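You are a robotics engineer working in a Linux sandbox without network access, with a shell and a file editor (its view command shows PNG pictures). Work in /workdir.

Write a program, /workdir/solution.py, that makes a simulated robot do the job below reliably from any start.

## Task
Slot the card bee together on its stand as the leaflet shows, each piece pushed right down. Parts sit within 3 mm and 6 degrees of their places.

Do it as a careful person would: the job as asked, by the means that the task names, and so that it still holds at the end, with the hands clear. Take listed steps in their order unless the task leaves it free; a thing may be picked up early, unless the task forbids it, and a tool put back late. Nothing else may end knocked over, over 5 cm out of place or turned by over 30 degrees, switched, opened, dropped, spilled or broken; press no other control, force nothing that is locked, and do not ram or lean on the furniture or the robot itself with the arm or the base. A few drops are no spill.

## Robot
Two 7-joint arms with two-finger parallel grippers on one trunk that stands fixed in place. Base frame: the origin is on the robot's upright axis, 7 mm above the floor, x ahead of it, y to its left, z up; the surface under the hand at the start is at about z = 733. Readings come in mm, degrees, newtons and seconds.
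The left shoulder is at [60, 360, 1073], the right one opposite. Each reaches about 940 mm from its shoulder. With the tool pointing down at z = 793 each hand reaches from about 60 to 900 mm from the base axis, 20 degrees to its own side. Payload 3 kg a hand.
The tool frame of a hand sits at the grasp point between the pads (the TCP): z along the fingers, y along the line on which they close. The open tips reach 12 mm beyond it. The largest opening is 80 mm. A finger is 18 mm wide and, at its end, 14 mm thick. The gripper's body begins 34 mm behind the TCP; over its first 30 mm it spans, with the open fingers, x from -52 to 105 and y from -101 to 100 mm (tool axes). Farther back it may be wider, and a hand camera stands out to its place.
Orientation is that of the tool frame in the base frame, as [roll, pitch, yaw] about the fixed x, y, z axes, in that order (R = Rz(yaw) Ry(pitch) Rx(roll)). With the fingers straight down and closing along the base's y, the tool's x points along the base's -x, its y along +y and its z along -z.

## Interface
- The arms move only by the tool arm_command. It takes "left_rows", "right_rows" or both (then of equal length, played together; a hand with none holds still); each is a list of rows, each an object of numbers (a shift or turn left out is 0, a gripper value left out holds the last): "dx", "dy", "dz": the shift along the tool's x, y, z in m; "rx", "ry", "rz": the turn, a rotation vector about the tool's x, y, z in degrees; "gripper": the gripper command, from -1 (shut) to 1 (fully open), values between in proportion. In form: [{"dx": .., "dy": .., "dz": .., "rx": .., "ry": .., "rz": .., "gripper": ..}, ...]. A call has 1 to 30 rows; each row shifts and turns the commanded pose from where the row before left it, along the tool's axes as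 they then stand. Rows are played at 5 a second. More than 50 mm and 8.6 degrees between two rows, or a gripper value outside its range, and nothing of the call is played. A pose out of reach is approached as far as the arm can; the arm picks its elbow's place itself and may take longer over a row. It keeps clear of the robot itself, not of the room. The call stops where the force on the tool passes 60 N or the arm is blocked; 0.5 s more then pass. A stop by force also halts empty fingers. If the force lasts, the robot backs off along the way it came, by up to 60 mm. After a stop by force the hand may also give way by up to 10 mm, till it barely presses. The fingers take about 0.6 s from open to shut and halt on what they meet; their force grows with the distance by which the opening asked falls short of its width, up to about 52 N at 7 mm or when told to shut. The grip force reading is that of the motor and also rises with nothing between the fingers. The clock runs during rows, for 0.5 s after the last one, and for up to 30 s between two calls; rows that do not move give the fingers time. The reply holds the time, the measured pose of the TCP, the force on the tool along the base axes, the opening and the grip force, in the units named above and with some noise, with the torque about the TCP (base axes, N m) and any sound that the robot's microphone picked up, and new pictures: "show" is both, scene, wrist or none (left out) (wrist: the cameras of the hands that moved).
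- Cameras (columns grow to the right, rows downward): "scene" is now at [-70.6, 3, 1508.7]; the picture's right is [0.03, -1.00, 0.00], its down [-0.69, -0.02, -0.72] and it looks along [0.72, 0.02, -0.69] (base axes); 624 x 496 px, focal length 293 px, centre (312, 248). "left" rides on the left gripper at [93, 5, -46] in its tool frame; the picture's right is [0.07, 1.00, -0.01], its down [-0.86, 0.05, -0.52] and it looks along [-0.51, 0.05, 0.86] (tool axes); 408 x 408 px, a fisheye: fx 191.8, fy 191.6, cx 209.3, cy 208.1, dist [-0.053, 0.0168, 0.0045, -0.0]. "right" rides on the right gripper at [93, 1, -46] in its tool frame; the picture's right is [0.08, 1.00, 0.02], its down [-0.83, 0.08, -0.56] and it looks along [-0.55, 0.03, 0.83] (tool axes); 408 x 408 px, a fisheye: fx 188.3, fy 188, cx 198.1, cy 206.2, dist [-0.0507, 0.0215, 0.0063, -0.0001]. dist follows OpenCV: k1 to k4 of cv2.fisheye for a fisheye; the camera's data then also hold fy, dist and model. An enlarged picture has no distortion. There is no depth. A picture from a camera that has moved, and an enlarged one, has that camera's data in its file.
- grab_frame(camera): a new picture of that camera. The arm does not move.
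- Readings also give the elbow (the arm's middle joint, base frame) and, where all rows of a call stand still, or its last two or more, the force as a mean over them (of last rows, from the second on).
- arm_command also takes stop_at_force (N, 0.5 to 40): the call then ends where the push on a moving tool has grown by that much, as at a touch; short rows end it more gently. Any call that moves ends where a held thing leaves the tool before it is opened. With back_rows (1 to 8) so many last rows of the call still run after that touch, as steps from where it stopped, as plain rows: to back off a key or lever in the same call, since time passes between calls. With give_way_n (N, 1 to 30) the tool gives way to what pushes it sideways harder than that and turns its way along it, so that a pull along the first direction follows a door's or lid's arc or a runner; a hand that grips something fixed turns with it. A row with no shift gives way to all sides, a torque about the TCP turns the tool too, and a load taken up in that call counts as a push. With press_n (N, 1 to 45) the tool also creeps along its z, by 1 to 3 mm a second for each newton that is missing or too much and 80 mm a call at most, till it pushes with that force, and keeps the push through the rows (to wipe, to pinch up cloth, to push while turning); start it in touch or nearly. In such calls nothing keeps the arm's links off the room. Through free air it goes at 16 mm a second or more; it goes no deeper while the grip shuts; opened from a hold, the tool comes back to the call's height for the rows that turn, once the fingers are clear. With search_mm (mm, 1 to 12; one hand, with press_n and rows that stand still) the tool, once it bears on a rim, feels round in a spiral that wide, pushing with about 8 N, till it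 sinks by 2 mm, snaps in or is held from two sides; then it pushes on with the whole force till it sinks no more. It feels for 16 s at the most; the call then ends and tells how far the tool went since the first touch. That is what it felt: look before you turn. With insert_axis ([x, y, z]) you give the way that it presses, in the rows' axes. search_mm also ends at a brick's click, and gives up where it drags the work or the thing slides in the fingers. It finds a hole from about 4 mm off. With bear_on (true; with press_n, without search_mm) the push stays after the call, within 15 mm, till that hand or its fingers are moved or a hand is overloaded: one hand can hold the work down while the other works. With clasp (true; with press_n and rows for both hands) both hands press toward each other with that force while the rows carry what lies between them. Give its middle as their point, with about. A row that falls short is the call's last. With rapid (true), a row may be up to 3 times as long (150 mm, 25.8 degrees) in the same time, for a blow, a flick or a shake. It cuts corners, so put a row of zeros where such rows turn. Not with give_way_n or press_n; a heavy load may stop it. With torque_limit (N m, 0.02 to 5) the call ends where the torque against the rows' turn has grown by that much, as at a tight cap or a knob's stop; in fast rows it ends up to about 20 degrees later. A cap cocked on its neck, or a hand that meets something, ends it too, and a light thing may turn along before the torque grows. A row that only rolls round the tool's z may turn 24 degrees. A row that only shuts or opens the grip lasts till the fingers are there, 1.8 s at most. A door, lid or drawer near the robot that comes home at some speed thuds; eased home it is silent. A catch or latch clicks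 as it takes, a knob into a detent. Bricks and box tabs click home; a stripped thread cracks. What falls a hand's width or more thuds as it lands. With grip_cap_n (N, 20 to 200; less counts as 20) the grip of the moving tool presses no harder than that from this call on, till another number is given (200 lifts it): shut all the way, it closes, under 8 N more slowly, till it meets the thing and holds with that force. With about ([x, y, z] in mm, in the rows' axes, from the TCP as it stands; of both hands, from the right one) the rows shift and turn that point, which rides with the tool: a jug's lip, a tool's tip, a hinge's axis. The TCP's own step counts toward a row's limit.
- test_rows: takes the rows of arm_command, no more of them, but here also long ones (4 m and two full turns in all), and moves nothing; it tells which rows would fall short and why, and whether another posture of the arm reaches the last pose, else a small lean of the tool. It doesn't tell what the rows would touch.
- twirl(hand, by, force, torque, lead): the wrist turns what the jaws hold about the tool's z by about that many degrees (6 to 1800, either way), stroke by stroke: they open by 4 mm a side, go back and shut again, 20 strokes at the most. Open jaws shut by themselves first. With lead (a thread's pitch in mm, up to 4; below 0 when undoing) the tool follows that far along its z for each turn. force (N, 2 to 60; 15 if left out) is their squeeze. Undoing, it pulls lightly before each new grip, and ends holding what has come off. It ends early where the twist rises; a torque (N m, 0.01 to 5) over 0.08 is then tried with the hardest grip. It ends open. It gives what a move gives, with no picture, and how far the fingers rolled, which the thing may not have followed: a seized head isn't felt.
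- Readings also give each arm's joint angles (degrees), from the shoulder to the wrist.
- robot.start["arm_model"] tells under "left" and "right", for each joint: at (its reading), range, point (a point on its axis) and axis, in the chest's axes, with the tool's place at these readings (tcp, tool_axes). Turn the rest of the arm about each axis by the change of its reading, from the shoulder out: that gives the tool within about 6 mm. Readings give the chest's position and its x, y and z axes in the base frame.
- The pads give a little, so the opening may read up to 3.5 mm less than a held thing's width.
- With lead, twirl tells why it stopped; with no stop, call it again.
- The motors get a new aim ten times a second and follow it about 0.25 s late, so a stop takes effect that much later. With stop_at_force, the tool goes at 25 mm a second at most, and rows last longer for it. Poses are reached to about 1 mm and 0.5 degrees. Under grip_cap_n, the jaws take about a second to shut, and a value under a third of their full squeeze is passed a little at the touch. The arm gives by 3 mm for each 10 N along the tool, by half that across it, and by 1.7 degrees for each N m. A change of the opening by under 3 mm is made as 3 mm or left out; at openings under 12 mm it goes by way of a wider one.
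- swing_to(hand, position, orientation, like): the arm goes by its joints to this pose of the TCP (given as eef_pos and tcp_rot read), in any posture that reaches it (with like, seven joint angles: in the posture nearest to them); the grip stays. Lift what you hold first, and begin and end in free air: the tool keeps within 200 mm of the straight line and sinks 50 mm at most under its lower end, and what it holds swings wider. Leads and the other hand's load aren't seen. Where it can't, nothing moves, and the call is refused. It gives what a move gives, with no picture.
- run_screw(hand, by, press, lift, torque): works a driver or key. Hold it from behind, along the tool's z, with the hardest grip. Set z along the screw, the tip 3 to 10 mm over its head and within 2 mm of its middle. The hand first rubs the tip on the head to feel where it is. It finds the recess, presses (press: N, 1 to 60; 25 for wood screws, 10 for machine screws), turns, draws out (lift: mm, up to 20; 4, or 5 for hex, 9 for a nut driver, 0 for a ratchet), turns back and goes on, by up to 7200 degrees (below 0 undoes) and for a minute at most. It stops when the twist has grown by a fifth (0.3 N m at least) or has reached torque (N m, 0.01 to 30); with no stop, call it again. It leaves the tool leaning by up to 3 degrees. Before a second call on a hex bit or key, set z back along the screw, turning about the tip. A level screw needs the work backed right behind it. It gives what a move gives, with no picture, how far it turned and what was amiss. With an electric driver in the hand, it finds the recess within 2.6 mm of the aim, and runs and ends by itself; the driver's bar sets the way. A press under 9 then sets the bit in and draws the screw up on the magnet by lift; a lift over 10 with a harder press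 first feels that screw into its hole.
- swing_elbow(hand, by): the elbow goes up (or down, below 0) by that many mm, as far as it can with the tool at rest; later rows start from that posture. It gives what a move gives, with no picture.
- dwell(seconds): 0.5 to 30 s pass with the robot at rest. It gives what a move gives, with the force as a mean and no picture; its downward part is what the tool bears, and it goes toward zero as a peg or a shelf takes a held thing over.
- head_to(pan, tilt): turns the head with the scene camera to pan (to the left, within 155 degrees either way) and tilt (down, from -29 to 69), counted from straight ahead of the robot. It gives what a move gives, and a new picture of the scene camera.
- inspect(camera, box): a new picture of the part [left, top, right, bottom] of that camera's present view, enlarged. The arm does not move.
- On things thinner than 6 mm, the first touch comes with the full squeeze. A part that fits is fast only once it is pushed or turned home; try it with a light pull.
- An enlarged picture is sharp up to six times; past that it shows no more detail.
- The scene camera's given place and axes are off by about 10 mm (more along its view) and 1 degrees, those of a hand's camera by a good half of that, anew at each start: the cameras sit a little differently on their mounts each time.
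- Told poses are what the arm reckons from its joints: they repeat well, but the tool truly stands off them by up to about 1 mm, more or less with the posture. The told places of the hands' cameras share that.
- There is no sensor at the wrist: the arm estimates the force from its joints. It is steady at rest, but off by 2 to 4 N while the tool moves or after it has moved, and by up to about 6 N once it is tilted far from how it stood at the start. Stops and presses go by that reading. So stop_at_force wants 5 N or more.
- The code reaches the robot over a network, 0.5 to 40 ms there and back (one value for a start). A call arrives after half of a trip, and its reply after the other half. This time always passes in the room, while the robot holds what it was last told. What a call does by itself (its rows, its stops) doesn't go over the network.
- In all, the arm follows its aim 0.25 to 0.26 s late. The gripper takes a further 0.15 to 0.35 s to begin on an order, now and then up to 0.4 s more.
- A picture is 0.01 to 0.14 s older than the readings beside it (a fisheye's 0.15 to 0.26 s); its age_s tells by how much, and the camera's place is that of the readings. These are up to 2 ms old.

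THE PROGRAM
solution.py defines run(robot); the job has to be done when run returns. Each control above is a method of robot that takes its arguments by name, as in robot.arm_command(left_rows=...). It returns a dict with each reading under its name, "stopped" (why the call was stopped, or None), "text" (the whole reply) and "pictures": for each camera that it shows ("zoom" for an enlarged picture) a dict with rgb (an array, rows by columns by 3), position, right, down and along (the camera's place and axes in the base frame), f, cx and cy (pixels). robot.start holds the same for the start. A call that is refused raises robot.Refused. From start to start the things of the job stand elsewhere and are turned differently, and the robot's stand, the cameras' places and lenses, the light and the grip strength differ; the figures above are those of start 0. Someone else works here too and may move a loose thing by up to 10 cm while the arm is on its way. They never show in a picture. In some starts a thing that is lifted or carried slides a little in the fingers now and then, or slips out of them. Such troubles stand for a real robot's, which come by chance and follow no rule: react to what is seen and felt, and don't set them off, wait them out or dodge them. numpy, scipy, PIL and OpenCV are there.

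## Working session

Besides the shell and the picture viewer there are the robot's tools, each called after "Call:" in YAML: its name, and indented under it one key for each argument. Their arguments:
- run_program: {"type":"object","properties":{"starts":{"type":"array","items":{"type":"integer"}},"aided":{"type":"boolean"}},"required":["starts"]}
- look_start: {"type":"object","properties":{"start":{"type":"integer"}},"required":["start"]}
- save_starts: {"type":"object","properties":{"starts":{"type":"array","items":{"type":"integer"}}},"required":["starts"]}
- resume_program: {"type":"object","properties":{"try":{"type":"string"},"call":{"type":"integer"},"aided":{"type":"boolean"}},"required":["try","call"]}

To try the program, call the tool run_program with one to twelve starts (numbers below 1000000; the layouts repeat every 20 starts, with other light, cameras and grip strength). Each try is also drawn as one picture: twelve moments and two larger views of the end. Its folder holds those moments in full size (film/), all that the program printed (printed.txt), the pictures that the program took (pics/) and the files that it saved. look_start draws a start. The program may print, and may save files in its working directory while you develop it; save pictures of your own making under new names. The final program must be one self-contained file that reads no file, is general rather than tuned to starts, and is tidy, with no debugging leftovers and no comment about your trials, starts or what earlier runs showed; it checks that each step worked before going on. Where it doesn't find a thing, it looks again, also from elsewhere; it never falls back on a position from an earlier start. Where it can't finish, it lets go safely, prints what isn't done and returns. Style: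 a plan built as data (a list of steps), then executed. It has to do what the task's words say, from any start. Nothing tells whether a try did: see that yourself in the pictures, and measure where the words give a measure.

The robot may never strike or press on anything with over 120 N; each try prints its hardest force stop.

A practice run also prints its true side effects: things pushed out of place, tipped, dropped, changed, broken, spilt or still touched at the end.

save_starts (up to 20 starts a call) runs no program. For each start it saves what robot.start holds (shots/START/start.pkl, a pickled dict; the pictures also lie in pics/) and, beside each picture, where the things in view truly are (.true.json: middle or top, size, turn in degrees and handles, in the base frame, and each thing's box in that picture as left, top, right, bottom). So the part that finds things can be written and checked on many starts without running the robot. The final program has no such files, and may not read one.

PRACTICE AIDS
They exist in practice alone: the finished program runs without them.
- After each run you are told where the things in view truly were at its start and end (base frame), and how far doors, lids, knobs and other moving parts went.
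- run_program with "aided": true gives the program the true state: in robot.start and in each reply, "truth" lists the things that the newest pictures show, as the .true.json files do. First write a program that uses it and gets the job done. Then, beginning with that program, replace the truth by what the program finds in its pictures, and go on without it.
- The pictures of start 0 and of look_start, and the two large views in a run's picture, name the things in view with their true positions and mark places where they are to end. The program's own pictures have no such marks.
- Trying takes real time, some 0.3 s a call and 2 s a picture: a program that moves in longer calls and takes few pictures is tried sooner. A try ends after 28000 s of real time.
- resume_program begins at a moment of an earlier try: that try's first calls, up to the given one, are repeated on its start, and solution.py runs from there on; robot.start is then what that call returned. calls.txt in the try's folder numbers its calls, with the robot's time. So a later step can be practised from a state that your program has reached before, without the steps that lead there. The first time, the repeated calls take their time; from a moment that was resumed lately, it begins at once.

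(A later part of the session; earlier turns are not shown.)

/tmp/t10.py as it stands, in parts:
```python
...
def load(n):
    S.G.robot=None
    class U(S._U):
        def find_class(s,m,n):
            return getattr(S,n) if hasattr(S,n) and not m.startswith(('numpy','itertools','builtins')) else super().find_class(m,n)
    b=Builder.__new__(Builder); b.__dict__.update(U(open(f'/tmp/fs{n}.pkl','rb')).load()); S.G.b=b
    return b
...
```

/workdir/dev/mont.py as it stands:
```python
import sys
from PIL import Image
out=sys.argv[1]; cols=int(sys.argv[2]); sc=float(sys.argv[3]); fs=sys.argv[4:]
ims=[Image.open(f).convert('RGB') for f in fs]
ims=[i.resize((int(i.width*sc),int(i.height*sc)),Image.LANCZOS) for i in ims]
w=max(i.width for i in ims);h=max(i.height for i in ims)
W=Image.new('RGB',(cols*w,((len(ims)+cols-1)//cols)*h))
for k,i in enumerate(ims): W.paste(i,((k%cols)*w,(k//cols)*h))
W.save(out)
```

View /workdir/tmp/m1.png

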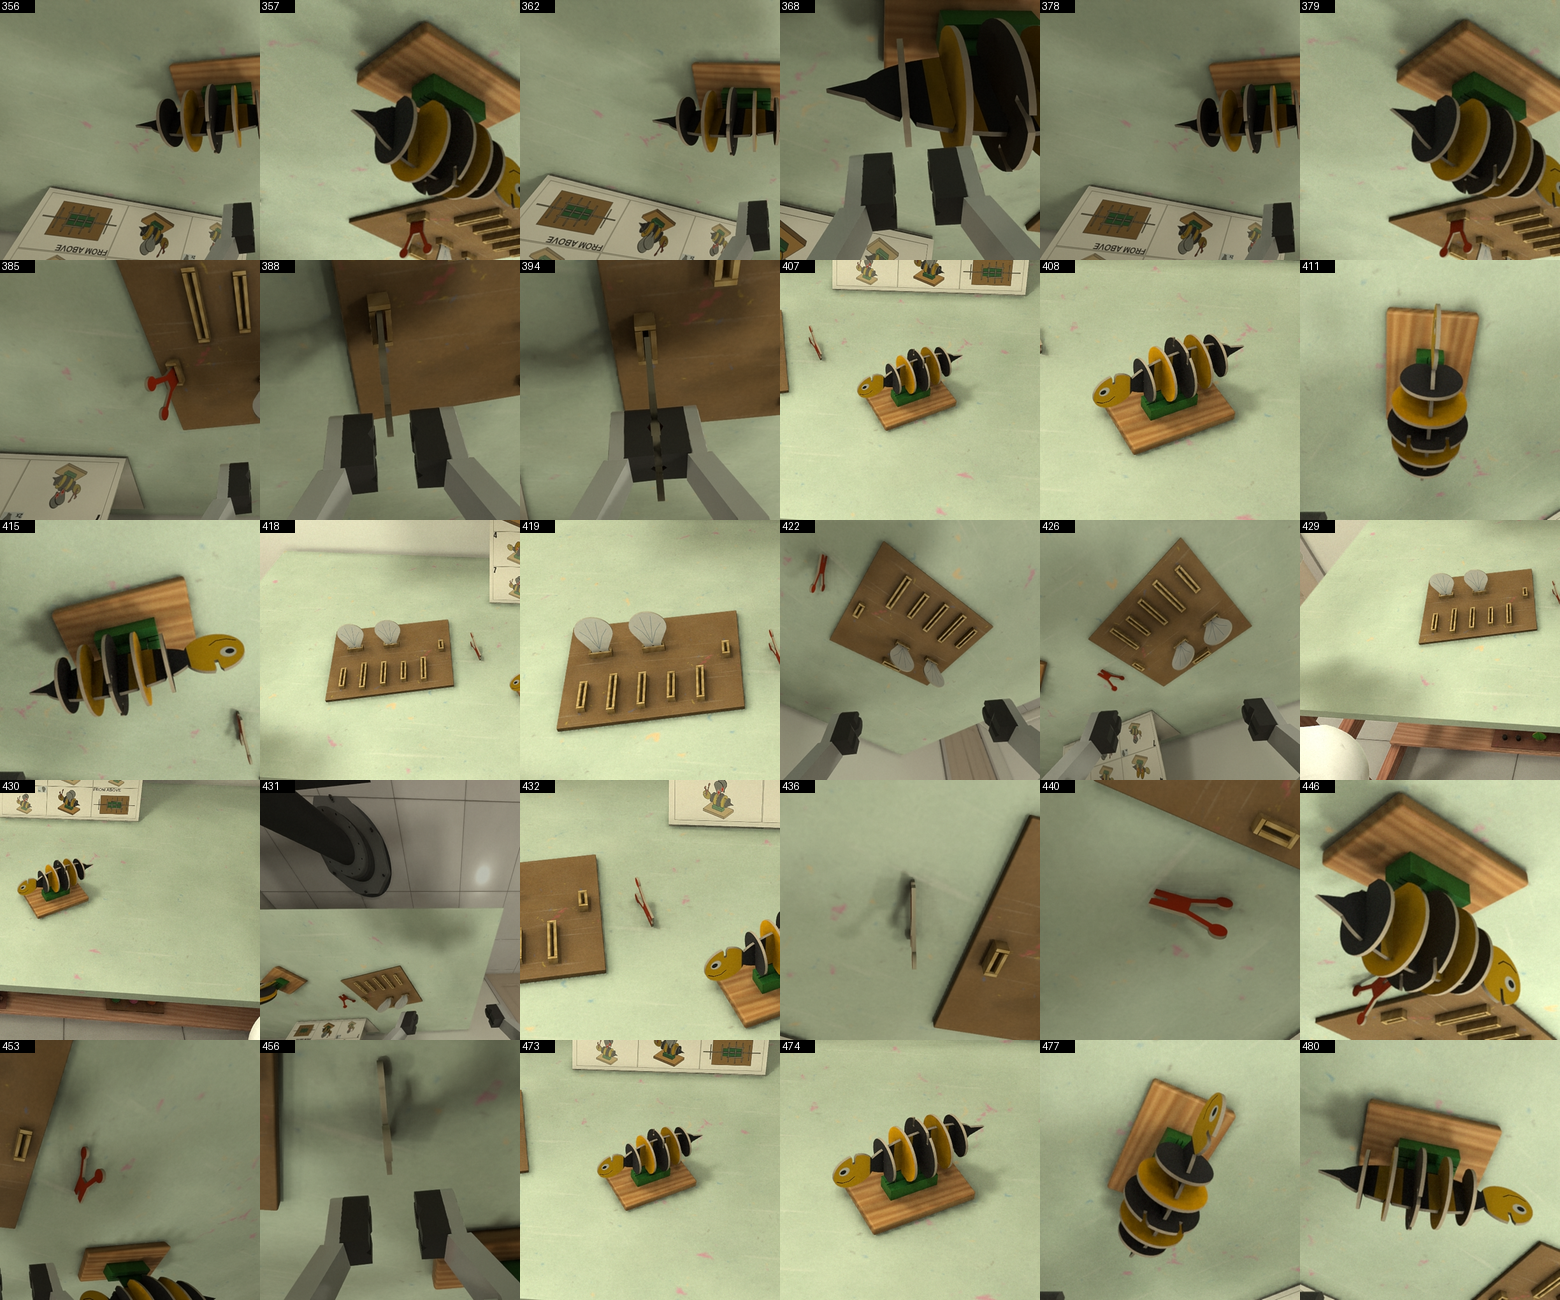

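View /workdir/tmp/m2.png

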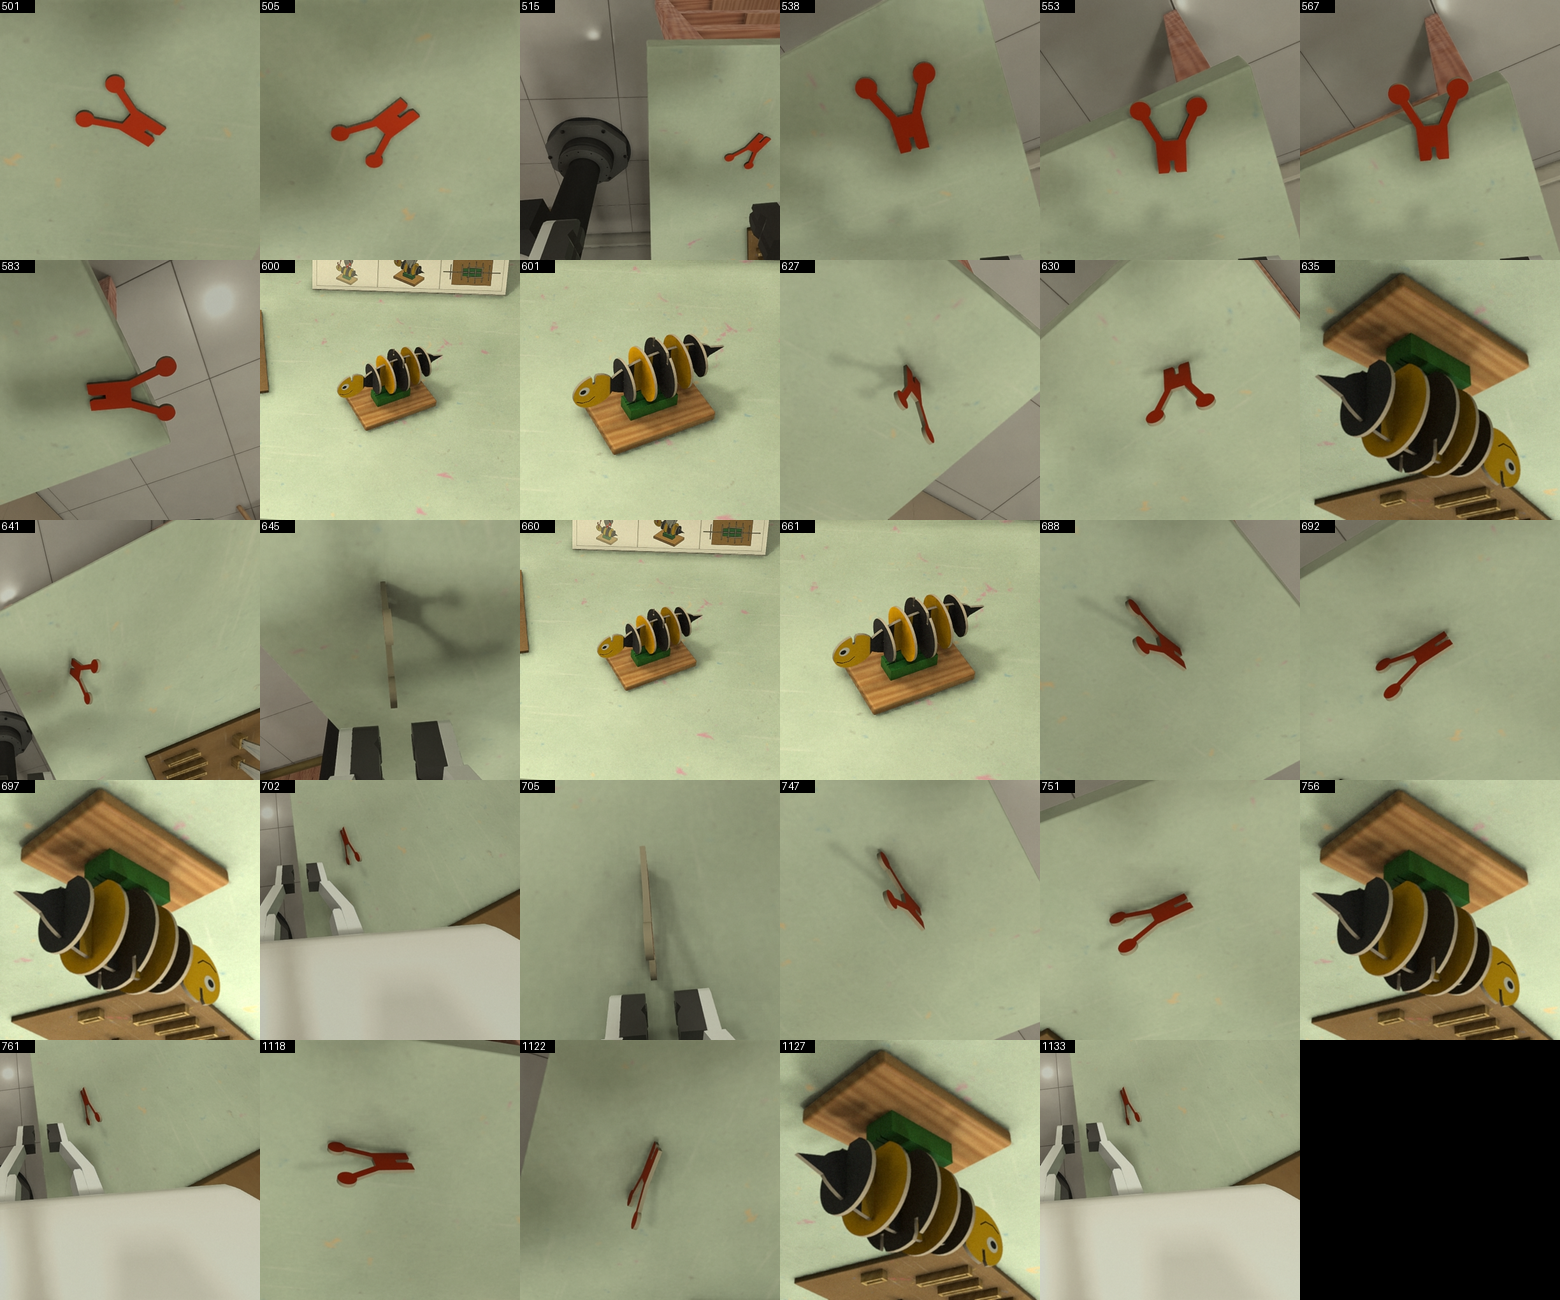

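```bash
cd /workdir && for n in 641 645 702 705 761 1022 1026 1133; do python - <<E
import json,numpy as np
from PIL import Image
d=json.load(open('runs/076_start1006/pics/%03d_zoom.json'%$n))
print($n,{k:(np.round(v,2).tolist() if not isinstance(v,str) else v) for k,v in d.items()}, Image.open('runs/076_start1006/pics/%03d_zoom.png'%$n).size)
E
done; cat dev/replay.py; python dev/mont.py tmp/m3.png 3 0.7 runs/076_start1006/pics/{645,702,705,1022,1026,761}_zoom.png; sed -n 595,680p runs/076_start1006/calls.txt | tr '\n' ';'
```

```text
641 {'position': [433.3, 807.9, 940.5], 'right': [0.88, -0.47, 0.05], 'down': [-0.42, -0.74, 0.52], 'along': [-0.21, -0.48, -0.85], 'f': 243.4, 'cx': 14.2, 'cy': 283.8, 'age_s': 0.22} (408, 408)
645 {'position': [515.1, 772.2, 873.1], 'right': [0.89, -0.46, 0.05], 'down': [-0.42, -0.75, 0.52], 'along': [-0.21, -0.48, -0.85], 'f': 402.4, 'cx': 190.5, 'cy': 129.5, 'age_s': 0.22} (408, 408)
702 {'position': [388.8, 594.6, 953.1], 'right': [0.98, -0.19, -0.02], 'down': [-0.18, -0.94, -0.3], 'along': [0.04, 0.3, -0.95], 'f': 165.3, 'cx': 53.3, 'cy': 53.3, 'age_s': 0.22} (408, 408)
705 {'position': [479.7, 557.4, 868.4], 'right': [0.98, -0.19, -0.03], 'down': [-0.19, -0.93, -0.31], 'along': [0.03, 0.31, -0.95], 'f': 366.3, 'cx': 199.7, 'cy': 158.9, 'age_s': 0.23} (408, 408)
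761 {'position': [390.0, 594.6, 952.5], 'right': [0.98, -0.19, -0.02], 'down': [-0.19, -0.94, -0.3], 'along': [0.03, 0.3, -0.95], 'f': 164.8, 'cx': 54.5, 'cy': 54.5, 'age_s': 0.24} (408, 408)
1022 {'position': [391.5, 595.0, 952.0], 'right': [0.98, -0.19, -0.02], 'down': [-0.18, -0.94, -0.3], 'along': [0.03, 0.3, -0.95], 'f': 165.4, 'cx': 53.1, 'cy': 53.1, 'age_s': 0.21} (408, 408)
1026 {'position': [480.6, 558.4, 868.4], 'right': [0.98, -0.19, -0.04], 'down': [-0.19, -0.93, -0.3], 'along': [0.02, 0.3, -0.95], 'f': 366.3, 'cx': 199.7, 'cy': 158.9, 'age_s': 0.21} (408, 408)
1133 {'position': [390.0, 595.2, 952.2], 'right': [0.98, -0.19, -0.02], 'down': [-0.18, -0.94, -0.3], 'along': [0.03, 0.3, -0.95], 'f': 165.3, 'cx': 53.3, 'cy': 53.3, 'age_s': 0.23} (408, 408)
"""offline: kinematic fake robot that hands out a run's zoom pictures in order"""
import sys, glob, json, pickle, os
sys.path.insert(0,'/workdir')
import solution as S
from solution import *
class Fake:
    class Refused(Exception): pass
    def __init__(s, run, first=0, arms=None):
        n=int(run.split('start')[1].split('_')[0]); s.dir=f'/workdir/runs/{run}/pics'
        f=f'/workdir/shots/{n}/start.pkl'
        s.start=pickle.load(open(f if os.path.exists(f) else f'/workdir/runs/{run}/start.pkl','rb'))
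        s.r={k:v for k,v in s.start.items() if k!='pictures'}
        s.T={h:shift(*s.r[h+'_eef_pos'])@turn('xyz',s.r[h+'_tcp_rot']) for h in ('left','right')}
        s.seek(first)
    def seek(s,first):
        n=sum('inspect' in l for l in open(s.dir+'/../calls.txt').readlines()[:max(first-1,0)])
        s.files=sorted(glob.glob(s.dir+'/*_zoom.png'),key=lambda f:int(os.path.basename(f).split('_')[0]))[n:]
    def pic(s,f):
        d=json.load(open(f[:-3]+'json')); d['rgb']=cv2.imread(f)[...,::-1].copy(); return d
    def reply(s,**k):
        for h,T in s.T.items():
            s.r[h+'_eef_pos']=T[:3,3].tolist(); s.r[h+'_tcp_rot']=Rotation.from_matrix(T[:3,:3]).as_euler('xyz',degrees=True).tolist()
        return dict(s.r,stopped=None,text='',**k)
    def arm_command(s,**k):
        for h in s.T:
            for r in k.get(h+'_rows',[]):
                s.T[h]=s.T[h]@poses_from([r.get(a,0)*m for a,m in zip(('dx','dy','dz','rx','ry','rz'),(1000,1000,1000,1,1,1))])
                if 'gripper' in r: s.r[h+'_grip_width']=max(2.5,(r['gripper']+1)*40)
        return s.reply()
    def test_rows(s,**k): return s.reply()
    def head_to(s,**k): return s.reply(pictures={'scene':s.pic(sorted(glob.glob(s.dir+'/*_scene.png'))[1])})
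    def inspect(s,**k): return s.reply(pictures={'zoom':s.pic(s.files.pop(0))})
def state(run,call):
    f=Fake(run,call+1); S.G.robot=S.Spy(f); S.G.calls=call
    class U(S._U):
        def find_class(s,m,n):
            return getattr(S,n) if hasattr(S,n) and not m.startswith(('numpy','itertools','builtins')) else super().find_class(m,n)
    b=Builder.__new__(Builder); b.__dict__.update(Builder(S.G.robot).__dict__); b.__dict__.update(U(open(f'/workdir/runs/{run}/state{call}.pkl','rb')).load()); S.G.b=b
    for a in b.arms: f.T[a.name]=a.tool.pose; f.r[a.name+'_grip_width']=a.opening; f.r[a.name+'_elbow']=a.elbow
    return b,f
os.makedirs('/workdir/tmp',exist_ok=True); os.chdir('/workdir/tmp'); S.G.log=sys.stdout
595 907.1 s arm_command;596 907.9 s arm_command;597 908.6 s arm_command;598 908.6 s inspect;599 911.2 s arm_command;600 911.9 s arm_command;601 913.0 s arm_command;602 914.5 s arm_command;603 916.4 s arm_command;604 917.1 s arm_command;605 919.2 s arm_command;606 922.0 s arm_command;607 922.9 s arm_command;608 926.2 s arm_command;609 927.1 s arm_command;610 928.6 s arm_command;611 929.9 s arm_command;612 930.8 s arm_command;613 930.8 s inspect;614 931.3 s inspect;615 935.3 s arm_command;616 936.2 s arm_command;617 936.2 s inspect;618 939.4 s arm_command;619 940.3 s arm_command;620 940.3 s inspect;621 944.3 s arm_command;622 946.0 s arm_command;623 947.3 s inspect;624 947.8 s inspect;625 950.5 s arm_command;626 951.4 s arm_command;627 951.4 s inspect;628 954.3 s arm_command;629 955.2 s arm_command;630 955.2 s inspect;631 957.9 s arm_command;632 958.8 s arm_command;633 959.7 s inspect;634 959.9 s inspect;635 960.2 s inspect;636 963.0 s inspect;637 965.4 s arm_command;638 966.3 s arm_command;639 967.0 s arm_command;640 967.0 s inspect;641 969.9 s arm_command;642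 970.8 s arm_command;643 971.5 s arm_command;644 971.5 s inspect;645 973.2 s arm_command;646 974.1 s arm_command;647 981.6 s arm_command;648 982.5 s arm_command;649 982.5 s inspect;650 984.6 s arm_command;651 988.1 s arm_command;652 989.6 s arm_command;653 990.3 s arm_command;654 990.4 s inspect;655 992.5 s arm_command;656 993.2 s arm_command;657 993.2 s inspect;658 995.9 s arm_command;659 996.6 s arm_command;660 998.7 s arm_command;661 1001.7 s arm_command;662 1002.6 s arm_command;663 1006.9 s arm_command;664 1007.8 s arm_command;665 1009.3 s arm_command;666 1010.5 s arm_command;667 1011.4 s arm_command;668 1011.4 s inspect;669 1011.9 s inspect;670 1016.4 s arm_command;671 1018.8 s swing_to;672 1019.7 s arm_command;673 1019.7 s inspect;674 1022.8 s arm_command;675 1023.7 s arm_command;676 1023.7 s inspect;677 1027.2 s arm_command;678 1029.2 s swing_to;679 1030.1 s arm_command;680 1031.4 s inspect;
```

View /workdir/tmp/m3.png

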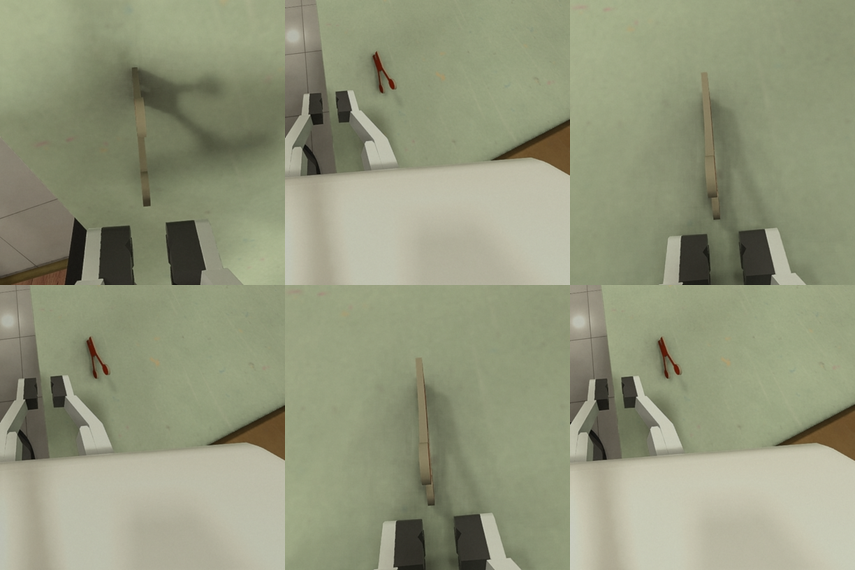

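```bash
cd /workdir && cat src/a_geometry.py
```

```text
"""Slots the card bee together on its stand, in the order of the leaflet.

The left arm builds. The right one sets out the stand, lends its camera as a second eye, and holds
the rack down where a piece is wedged on it. If the rack is slid to make room, it is slid back.
Every thing is found by fitting a model of its outline to the pictures. Cards are only ever held
by their faces: one that has fallen flat is slid over the table's edge and taken from there.

Lengths are in mm and angles in degrees; a pose is a 4 x 4 matrix. The job is the list PLAN at
the end of this file.
"""
import contextlib
import itertools
from collections import Counter, namedtuple

import cv2
import numpy as np
from scipy.linalg import expm, logm
from scipy.ndimage import gaussian_filter
from scipy.sparse.csgraph import dijkstra
from scipy.spatial.transform import Rotation


class Trouble(Exception):
    """A step did not work out."""


# ---------------------------------------------------------------------------- poses

UP = np.array([0.0, 0.0, 1.0])


def shift(x=0.0, y=0.0, z=0.0):
    pose = np.eye(4)
    pose[:3, 3] = x, y, z
    return pose


def turn(axis, degrees):
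    pose = np.eye(4)
    pose[:3, :3] = Rotation.from_euler(axis, degrees, degrees=True).as_matrix()
    return pose


def turn_onto(start, end):
    """The least turn that takes one direction to another."""
    pose = np.eye(4)
    pose[:3, :3] = Rotation.align_vectors([end], [start])[0].as_matrix()
    return pose


def about(point, rotation):
    return shift(*point) @ rotation @ shift(*-point)


def poses_from(steps):
    """The pose for each row of three shifts and a rotation vector."""
    steps = np.asarray(steps, float)
    poses = np.zeros(steps.shape[:-1] + (4, 4))
    poses[..., :3, :3] = Rotation.from_rotvec(steps[..., 3:], degrees=True).as_matrix()
    poses[..., :3, 3] = steps[..., :3]
    poses[..., 3, 3] = 1
    return poses


def step_between(start, end):
    """Shifts and rotation vector that lead from one pose to another, in the axes of the first."""
    step = np.linalg.inv(start) @ end
    return np.r_[step[:3, 3], Rotation.from_matrix(step[:3, :3]).as_rotvec(degrees=True)]


def poses_along(start, end, length, angle):
    """Poses on the straight way to `end`, no more than `length` and `angle` apart."""
    step = step_between(start, end)
    count = int(np.ceil(max(norm(step[:3]) / length, norm(step[3:]) / angle, 1)))
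    return list(start @ poses_from(np.outer(np.arange(1, count + 1) / count, step)))


def moved(pose, points):
    return np.asarray(points, float) @ pose[:3, :3].T + pose[:3, 3]


def swept(poses, points):
    """The points as moved by each of the poses."""
    poses = np.asarray(poses)
    return points @ poses[:, :3, :3].transpose(0, 2, 1) + poses[:, None, :3, 3]


def norm(vectors):
    return np.linalg.norm(vectors, axis=-1)


def unit(vectors):
    return vectors / np.maximum(norm(vectors), 1e-9)[..., None]


def heading_of(vector):
    return np.degrees(np.arctan2(vector[1], vector[0]))


def angle_between(first, second):
    return np.degrees(np.arccos(np.clip(first @ second, -1, 1)))


def towards(heading):
    return turn("z", heading)[:3, 0]


def wrapped(degrees):
    return (degrees + 180) % 360 - 180


def batchwise(function, rows, size):
    """The function's results for all rows, worked out some at a time to save memory."""
    return np.concatenate([function(some) for some in np.array_split(rows, len(rows) // size + 1)])


# ---------------------------------------------------------------------------- shapes

TABLE, WOOD, GREEN, YELLOW, BLACK, RED, WHITE, RIM, OWN, FOREIGN = range(10)
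CUT = 255
CARD = 3.0

# Points on a shape's surface: the normal of their face, the way into that face, and its colour.
Marks = namedtuple("Marks", "points normals inward colours")


def marks(points, normal, inward, colour):
    return Marks(points, np.broadcast_to(normal, points.shape), np.broadcast_to(inward, points.shape),
                 np.broadcast_to(colour, len(points)))


def joined(several):
    return Marks(*(np.concatenate(column) for column in zip(*several)))


def chosen(some, which):
    return Marks(*(column[which] for column in some))


def outward(beyond):
    """The distance from a box, negative inside it, of points that lie so far beyond its sides."""
    return norm(np.maximum(beyond, 0)) + np.minimum(beyond.max(axis=-1), 0)


class Box:
    """A block between bounds in x, y and z."""

    def __init__(self, x, y, z, colour=WHITE, spacing=4.0):
        self.low, self.high = np.sort([x, y, z], axis=1).T.astype(float)
        edges, faces, axes = [], [], np.eye(3)
        middle, half = (self.low + self.high) / 2, (self.high - self.low) / 2

        def ticks(axis, step):
            count = max(2, round(2 * half[axis] / step))
            return np.outer((np.arange(count) + 0.5) / count * 2 - 1, half * axes[axis])

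        for (a, b, c), sign in itertools.product(itertools.permutations(range(3)), (-1, 1)):
            normal = sign * axes[a]
            centre = middle + half * normal
            for inward in (axes[b], -axes[b]):
                edges.append(marks(centre - half * inward + ticks(c, spacing), normal, inward, colour))
            if b < c:
                grid = ticks(b, 2 * spacing)[:, None] + ticks(c, 2 * spacing)
                faces.append(marks(centre + grid.reshape(-1, 3), normal, 0.0, colour))
        self.edges, self.faces = joined(edges), joined(faces)

    def distance(self, points):
        return outward(np.maximum(self.low - points, points - self.high))

    def crossing(self, eye, points):
        """The shares of the way at which the lines from `eye` to the points enter and leave the bounds."""
        rays = points - eye + 1e-9
        first, second = (self.low + 0.2 - eye) / rays, (self.high - 0.2 - eye) / rays
        return (np.maximum(np.minimum(first, second).max(axis=1), 0),
                np.minimum(np.maximum(first, second).min(axis=1), 1))

    def hit(self, eye, points):
        """The share of the way at which each line of sight is blocked; 1 where it is free."""
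        enter, leave = self.crossing(eye, points)
        return np.where(enter < leave, enter, 1.0)


class Card(Box):
    """A flat piece in the x-z plane, made by painting and cutting polygons in turn."""

    GRAIN = 0.125

    def __init__(self, layers):
        corners = np.vstack([polygon for _, polygon in layers])
        self.origin = corners.min(axis=0) - 4
        paint = np.full((np.ptp(corners, axis=0)[::-1] / self.GRAIN + 64).astype(int), CUT, np.uint8)
        for colour, polygon in layers:
            cv2.fillPoly(paint, [np.rint((polygon - self.origin) / self.GRAIN).astype(np.int32)], colour)
        solid = np.uint8(paint != CUT)
        self.field = self.GRAIN * (cv2.distanceTransform(1 - solid, cv2.DIST_L2, 5)
                                   - cv2.distanceTransform(solid, cv2.DIST_L2, 5))
        rows, columns = np.nonzero(self.field[::28, ::28] < -0.7)
        inner, inner_colours = self.lifted(np.c_[columns, rows] * 28), paint[rows * 28, columns * 28]
        rim, rim_inward = self.outline(solid)
        patches = [(colour, *self.outline(np.uint8(paint == colour))) for colour in np.unique(paint)[:-1]]
        edges, faces = [], []
        for normal in np.array([[0.0, 1, 0], [0.0, -1, 0]]):
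            offset = normal * CARD / 2
            edges.append(marks(rim + offset, -rim_inward, -normal, RIM))
            edges += [marks(points + offset, normal, inward, colour) for colour, points, inward in patches]
            faces.append(marks(inner + offset, normal, 0.0, inner_colours))
        self.edges, self.faces = joined(edges), joined(faces)
        self.low, self.high = self.edges.points.min(axis=0), self.edges.points.max(axis=0)

    def lifted(self, cells):
        return np.insert(cells * self.GRAIN + self.origin, 1, 0.0, axis=1)

    def outline(self, mask):
        """Points along the border of a mask, and the way into the mask at each."""
        points, along = [], []
        for contour in cv2.findContours(mask, cv2.RETR_LIST, cv2.CHAIN_APPROX_NONE)[0]:
            line = self.lifted(contour[:, 0])
            points.append(line[6::14])
            along.append((np.roll(line, -6, axis=0) - np.roll(line, 6, axis=0))[6::14])
        return np.vstack(points), unit(np.cross([0, 1, 0], np.vstack(along)))

    def flat_distance(self, points):
        cells = np.rint((points[..., ::2] - self.origin) / self.GRAIN).astype(int)
        inside = np.clip(cells, 0, np.array(self.field.shape[::-1]) - 1)
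        return self.field[inside[..., 1], inside[..., 0]] + norm(cells - inside) * self.GRAIN

    def distance(self, points):
        return outward(np.stack([self.flat_distance(points), np.abs(points[..., 1]) - CARD / 2], axis=-1))

    def hit(self, eye, points):
        enter, leave = self.crossing(eye, points)
        near = np.flatnonzero(enter < leave)
        shares = np.linspace(enter[near], leave[near], 12)[..., None]
        near = near[(self.flat_distance(eye + shares * (points[near] - eye)) < -0.3).any(axis=0)]
        result = np.ones(len(points))
        result[near] = enter[near]
        return result


class Shape:
    """Solids that are fast to each other."""

    def __init__(self, name, *solids):
        self.name, self.solids = name, solids
        self.edges = joined([solid.edges for solid in solids])
        self.faces = joined([solid.faces for solid in solids])
        points = np.vstack([self.edges.points, self.faces.points])
        self.skin = points[np.unique(np.rint(points / 2), axis=0, return_index=True)[1]]
        self.middle = self.faces.points.mean(axis=0)
        self.low, self.high = points.min(axis=0), points.max(axis=0)
        self.radius = norm(self.high - self.low) / 2

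    def probes(self):
        """Marks all over one side of the shape, and just outside its first solid, where its colours should end."""
        plate = self.solids[0]
        broad = np.argmin(plate.high - plate.low)
        halo = marks(plate.edges.points - 7 * plate.edges.inward, plate.edges.normals, 0.0, FOREIGN)
        halo = chosen(halo, (plate.distance(halo.points) > 6) & (halo.normals[:, broad] > 0))
        return joined([chosen(self.faces, self.faces.normals[:, broad] >= 0), halo])

    def distance(self, points):
        return np.min([solid.distance(points) for solid in self.solids], axis=0)

    def hit(self, eye, points):
        return np.min([solid.hit(eye, points) for solid in self.solids], axis=0)


def oval(x, z, half_width, half_height):
    angles = np.radians(np.arange(0, 360, 3))
    return np.c_[x + half_width * np.cos(angles), z + half_height * np.sin(angles)]


def mirrored(half):
    return np.array(half + [(-x, z) for x, z in reversed(half)], float)


def slot(x, end, mouth):
    """The cut for an upright slot with a chamfered mouth."""
    out = np.sign(mouth - end)
    return CUT, mirrored([(1.8, end), (1.8, mouth - 4 * out), (5.8, mouth + 4 * out)]) + (x, 0)


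def disc(name, colour, radius, *more):
    flat = -0.86 * radius
    return Shape(name, Card([(colour, np.maximum(oval(0, 0, radius, radius), (-radius, flat))),
                             slot(0, 0, flat), *more]))


def holder(x, y, length, across):
    """The rails and end blocks that hold one piece upright on the rack."""
    half = length / 2
    spans = [((-half, half), (side * 2.3, side * 6.1)) for side in (-1, 1)]
    spans += [((side * half, side * (half + 3.5)), (-6.1, 6.1)) for side in (-1, 1)]
    return [Box(np.add(x, span[across]), np.add(y, span[1 - across]), (8, 20), WOOD, 5) for span in spans]


ABDOMEN, HEAD = oval(0, 0, 70, 27), oval(-89, 0, 26, 25)
TAB = np.array([(-32, 0), (-32, -59), (-30, -61), (6, -61), (8, -59), (8, 0)])
BODY = Shape("body", Card([
    (BLACK, ABDOMEN), (BLACK, HEAD), (BLACK, TAB), (BLACK, np.array([(66, -7), (87, 0), (66, 7)])),
    (GREEN, np.minimum(TAB, (8, -27))), (YELLOW, np.minimum(HEAD, (-67.5, 25))),
    *((YELLOW, np.clip(ABDOMEN, (x - 12, -25), (x + 12, 27))[np.abs(ABDOMEN[:, 0] - x) < 15]) for x in (-24, 24)),
    *(slot(x, 0, 27 * np.sqrt(1 - (x / 70) ** 2)) for x in (-48, -24, 0, 24, 48)), slot(-88, 12, 25)]))
LARGE_DISC = disc("large black disc", BLACK, 38, slot(-17, 22, 35), slot(17, 22, 35))
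YELLOW_DISC = disc("yellow disc", YELLOW, 34)
SMALL_DISC = disc("small black disc", BLACK, 27)
FEELERS = Shape("feeler piece", Card([
    (RED, mirrored([(11, -12), (11, 18), (21.7, 42), (16.5, 43), (5.2, 18)])),
    (RED, oval(-19, 43, 7, 7)), (RED, oval(19, 43, 7, 7)), slot(0, 0, -12)]))
WING = Shape("wing", Card([
    (WHITE, mirrored([(13.5, -12), (13.5, 3.5), (25.5, 25.3)])), (WHITE, oval(0, 39, 29, 29)), slot(0, 0, -12)]))

# What stands on the rack: the piece, where its holder is, the holder's length, and whether it runs along y.
STOCK = [(WING, -85, 35, 30, 0), (WING, 0, 35, 30, 0), (BODY, -10, 96, 42, 0), (FEELERS, 118, 10, 25, 1),
         (YELLOW_DISC, -15, -62, 62, 1), (YELLOW_DISC, 75, -62, 62, 1), (LARGE_DISC, -60, -62, 68, 1),
         (SMALL_DISC, -105, -62, 51, 1), (SMALL_DISC, 30, -62, 51, 1)]
BOARD = Box((-140, 140), (-117.5, 117.5), (1, 8), WOOD, 3)
RACK = Shape("rack", BOARD, *(box for _, *place in STOCK for box in holder(*place)))
STAND = Shape("stand", Box((-70, 70), (-45, 45), (1.5, 12.7), WOOD, 4),
              Box((-32.2, 32.2), (-13.8, 13.8), (14.5, 32), GREEN, 2))

# The table, reckoned from its front left corner; only the two edges that meet there are looked for.
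SLAB = Shape("table", Box((0, 1000), (-2000, 0), (-400, 0), TABLE, 100))
SLAB.edges = joined([marks(np.linspace((0, 0, 0), (0, -1200, 0), 400), UP, (1.0, 0, 0), TABLE),
                     marks(np.linspace((0, 0, 0), (450, 0, 0), 150), UP, (0, -1.0, 0), TABLE)])

PAD = Shape("pad", Box((-8.8, 8.8), (0, 9.4), (-6.6, 8.7), BLACK, 0.7))
FINGER = Shape("finger", Box((-9, 9), (0, 14.5), (-7, 12), BLACK, 2), Box((-10, 10), (8, 18), (-9, -5), spacing=2),
               Box((-10, 10), (10, 22), (-15, -9), spacing=2), Box((-10, 10), (12, 26), (-34, -15), spacing=2))
PALM = Shape("palm", Box((-23, 23), (-102, 102), (-60, -34), spacing=5),
             Box((-54, 34), (-102, 102), (-110, -56), spacing=8), Box((-55, 55), (-55, 55), (-260, -100), spacing=15),
             Box((72, 116), (-22, 26), (-85, -34), BLACK, 5), Box((30, 100), (-8, 12), (-125, -70), BLACK, 15))
LINK = Shape("arm", Box((-75, 75), (-75, 75), (-70, 200), WHITE, 100),
             Box((-75, 75), (-75, 75), (200, 470), BLACK, 100))
TIP = 12.0
```

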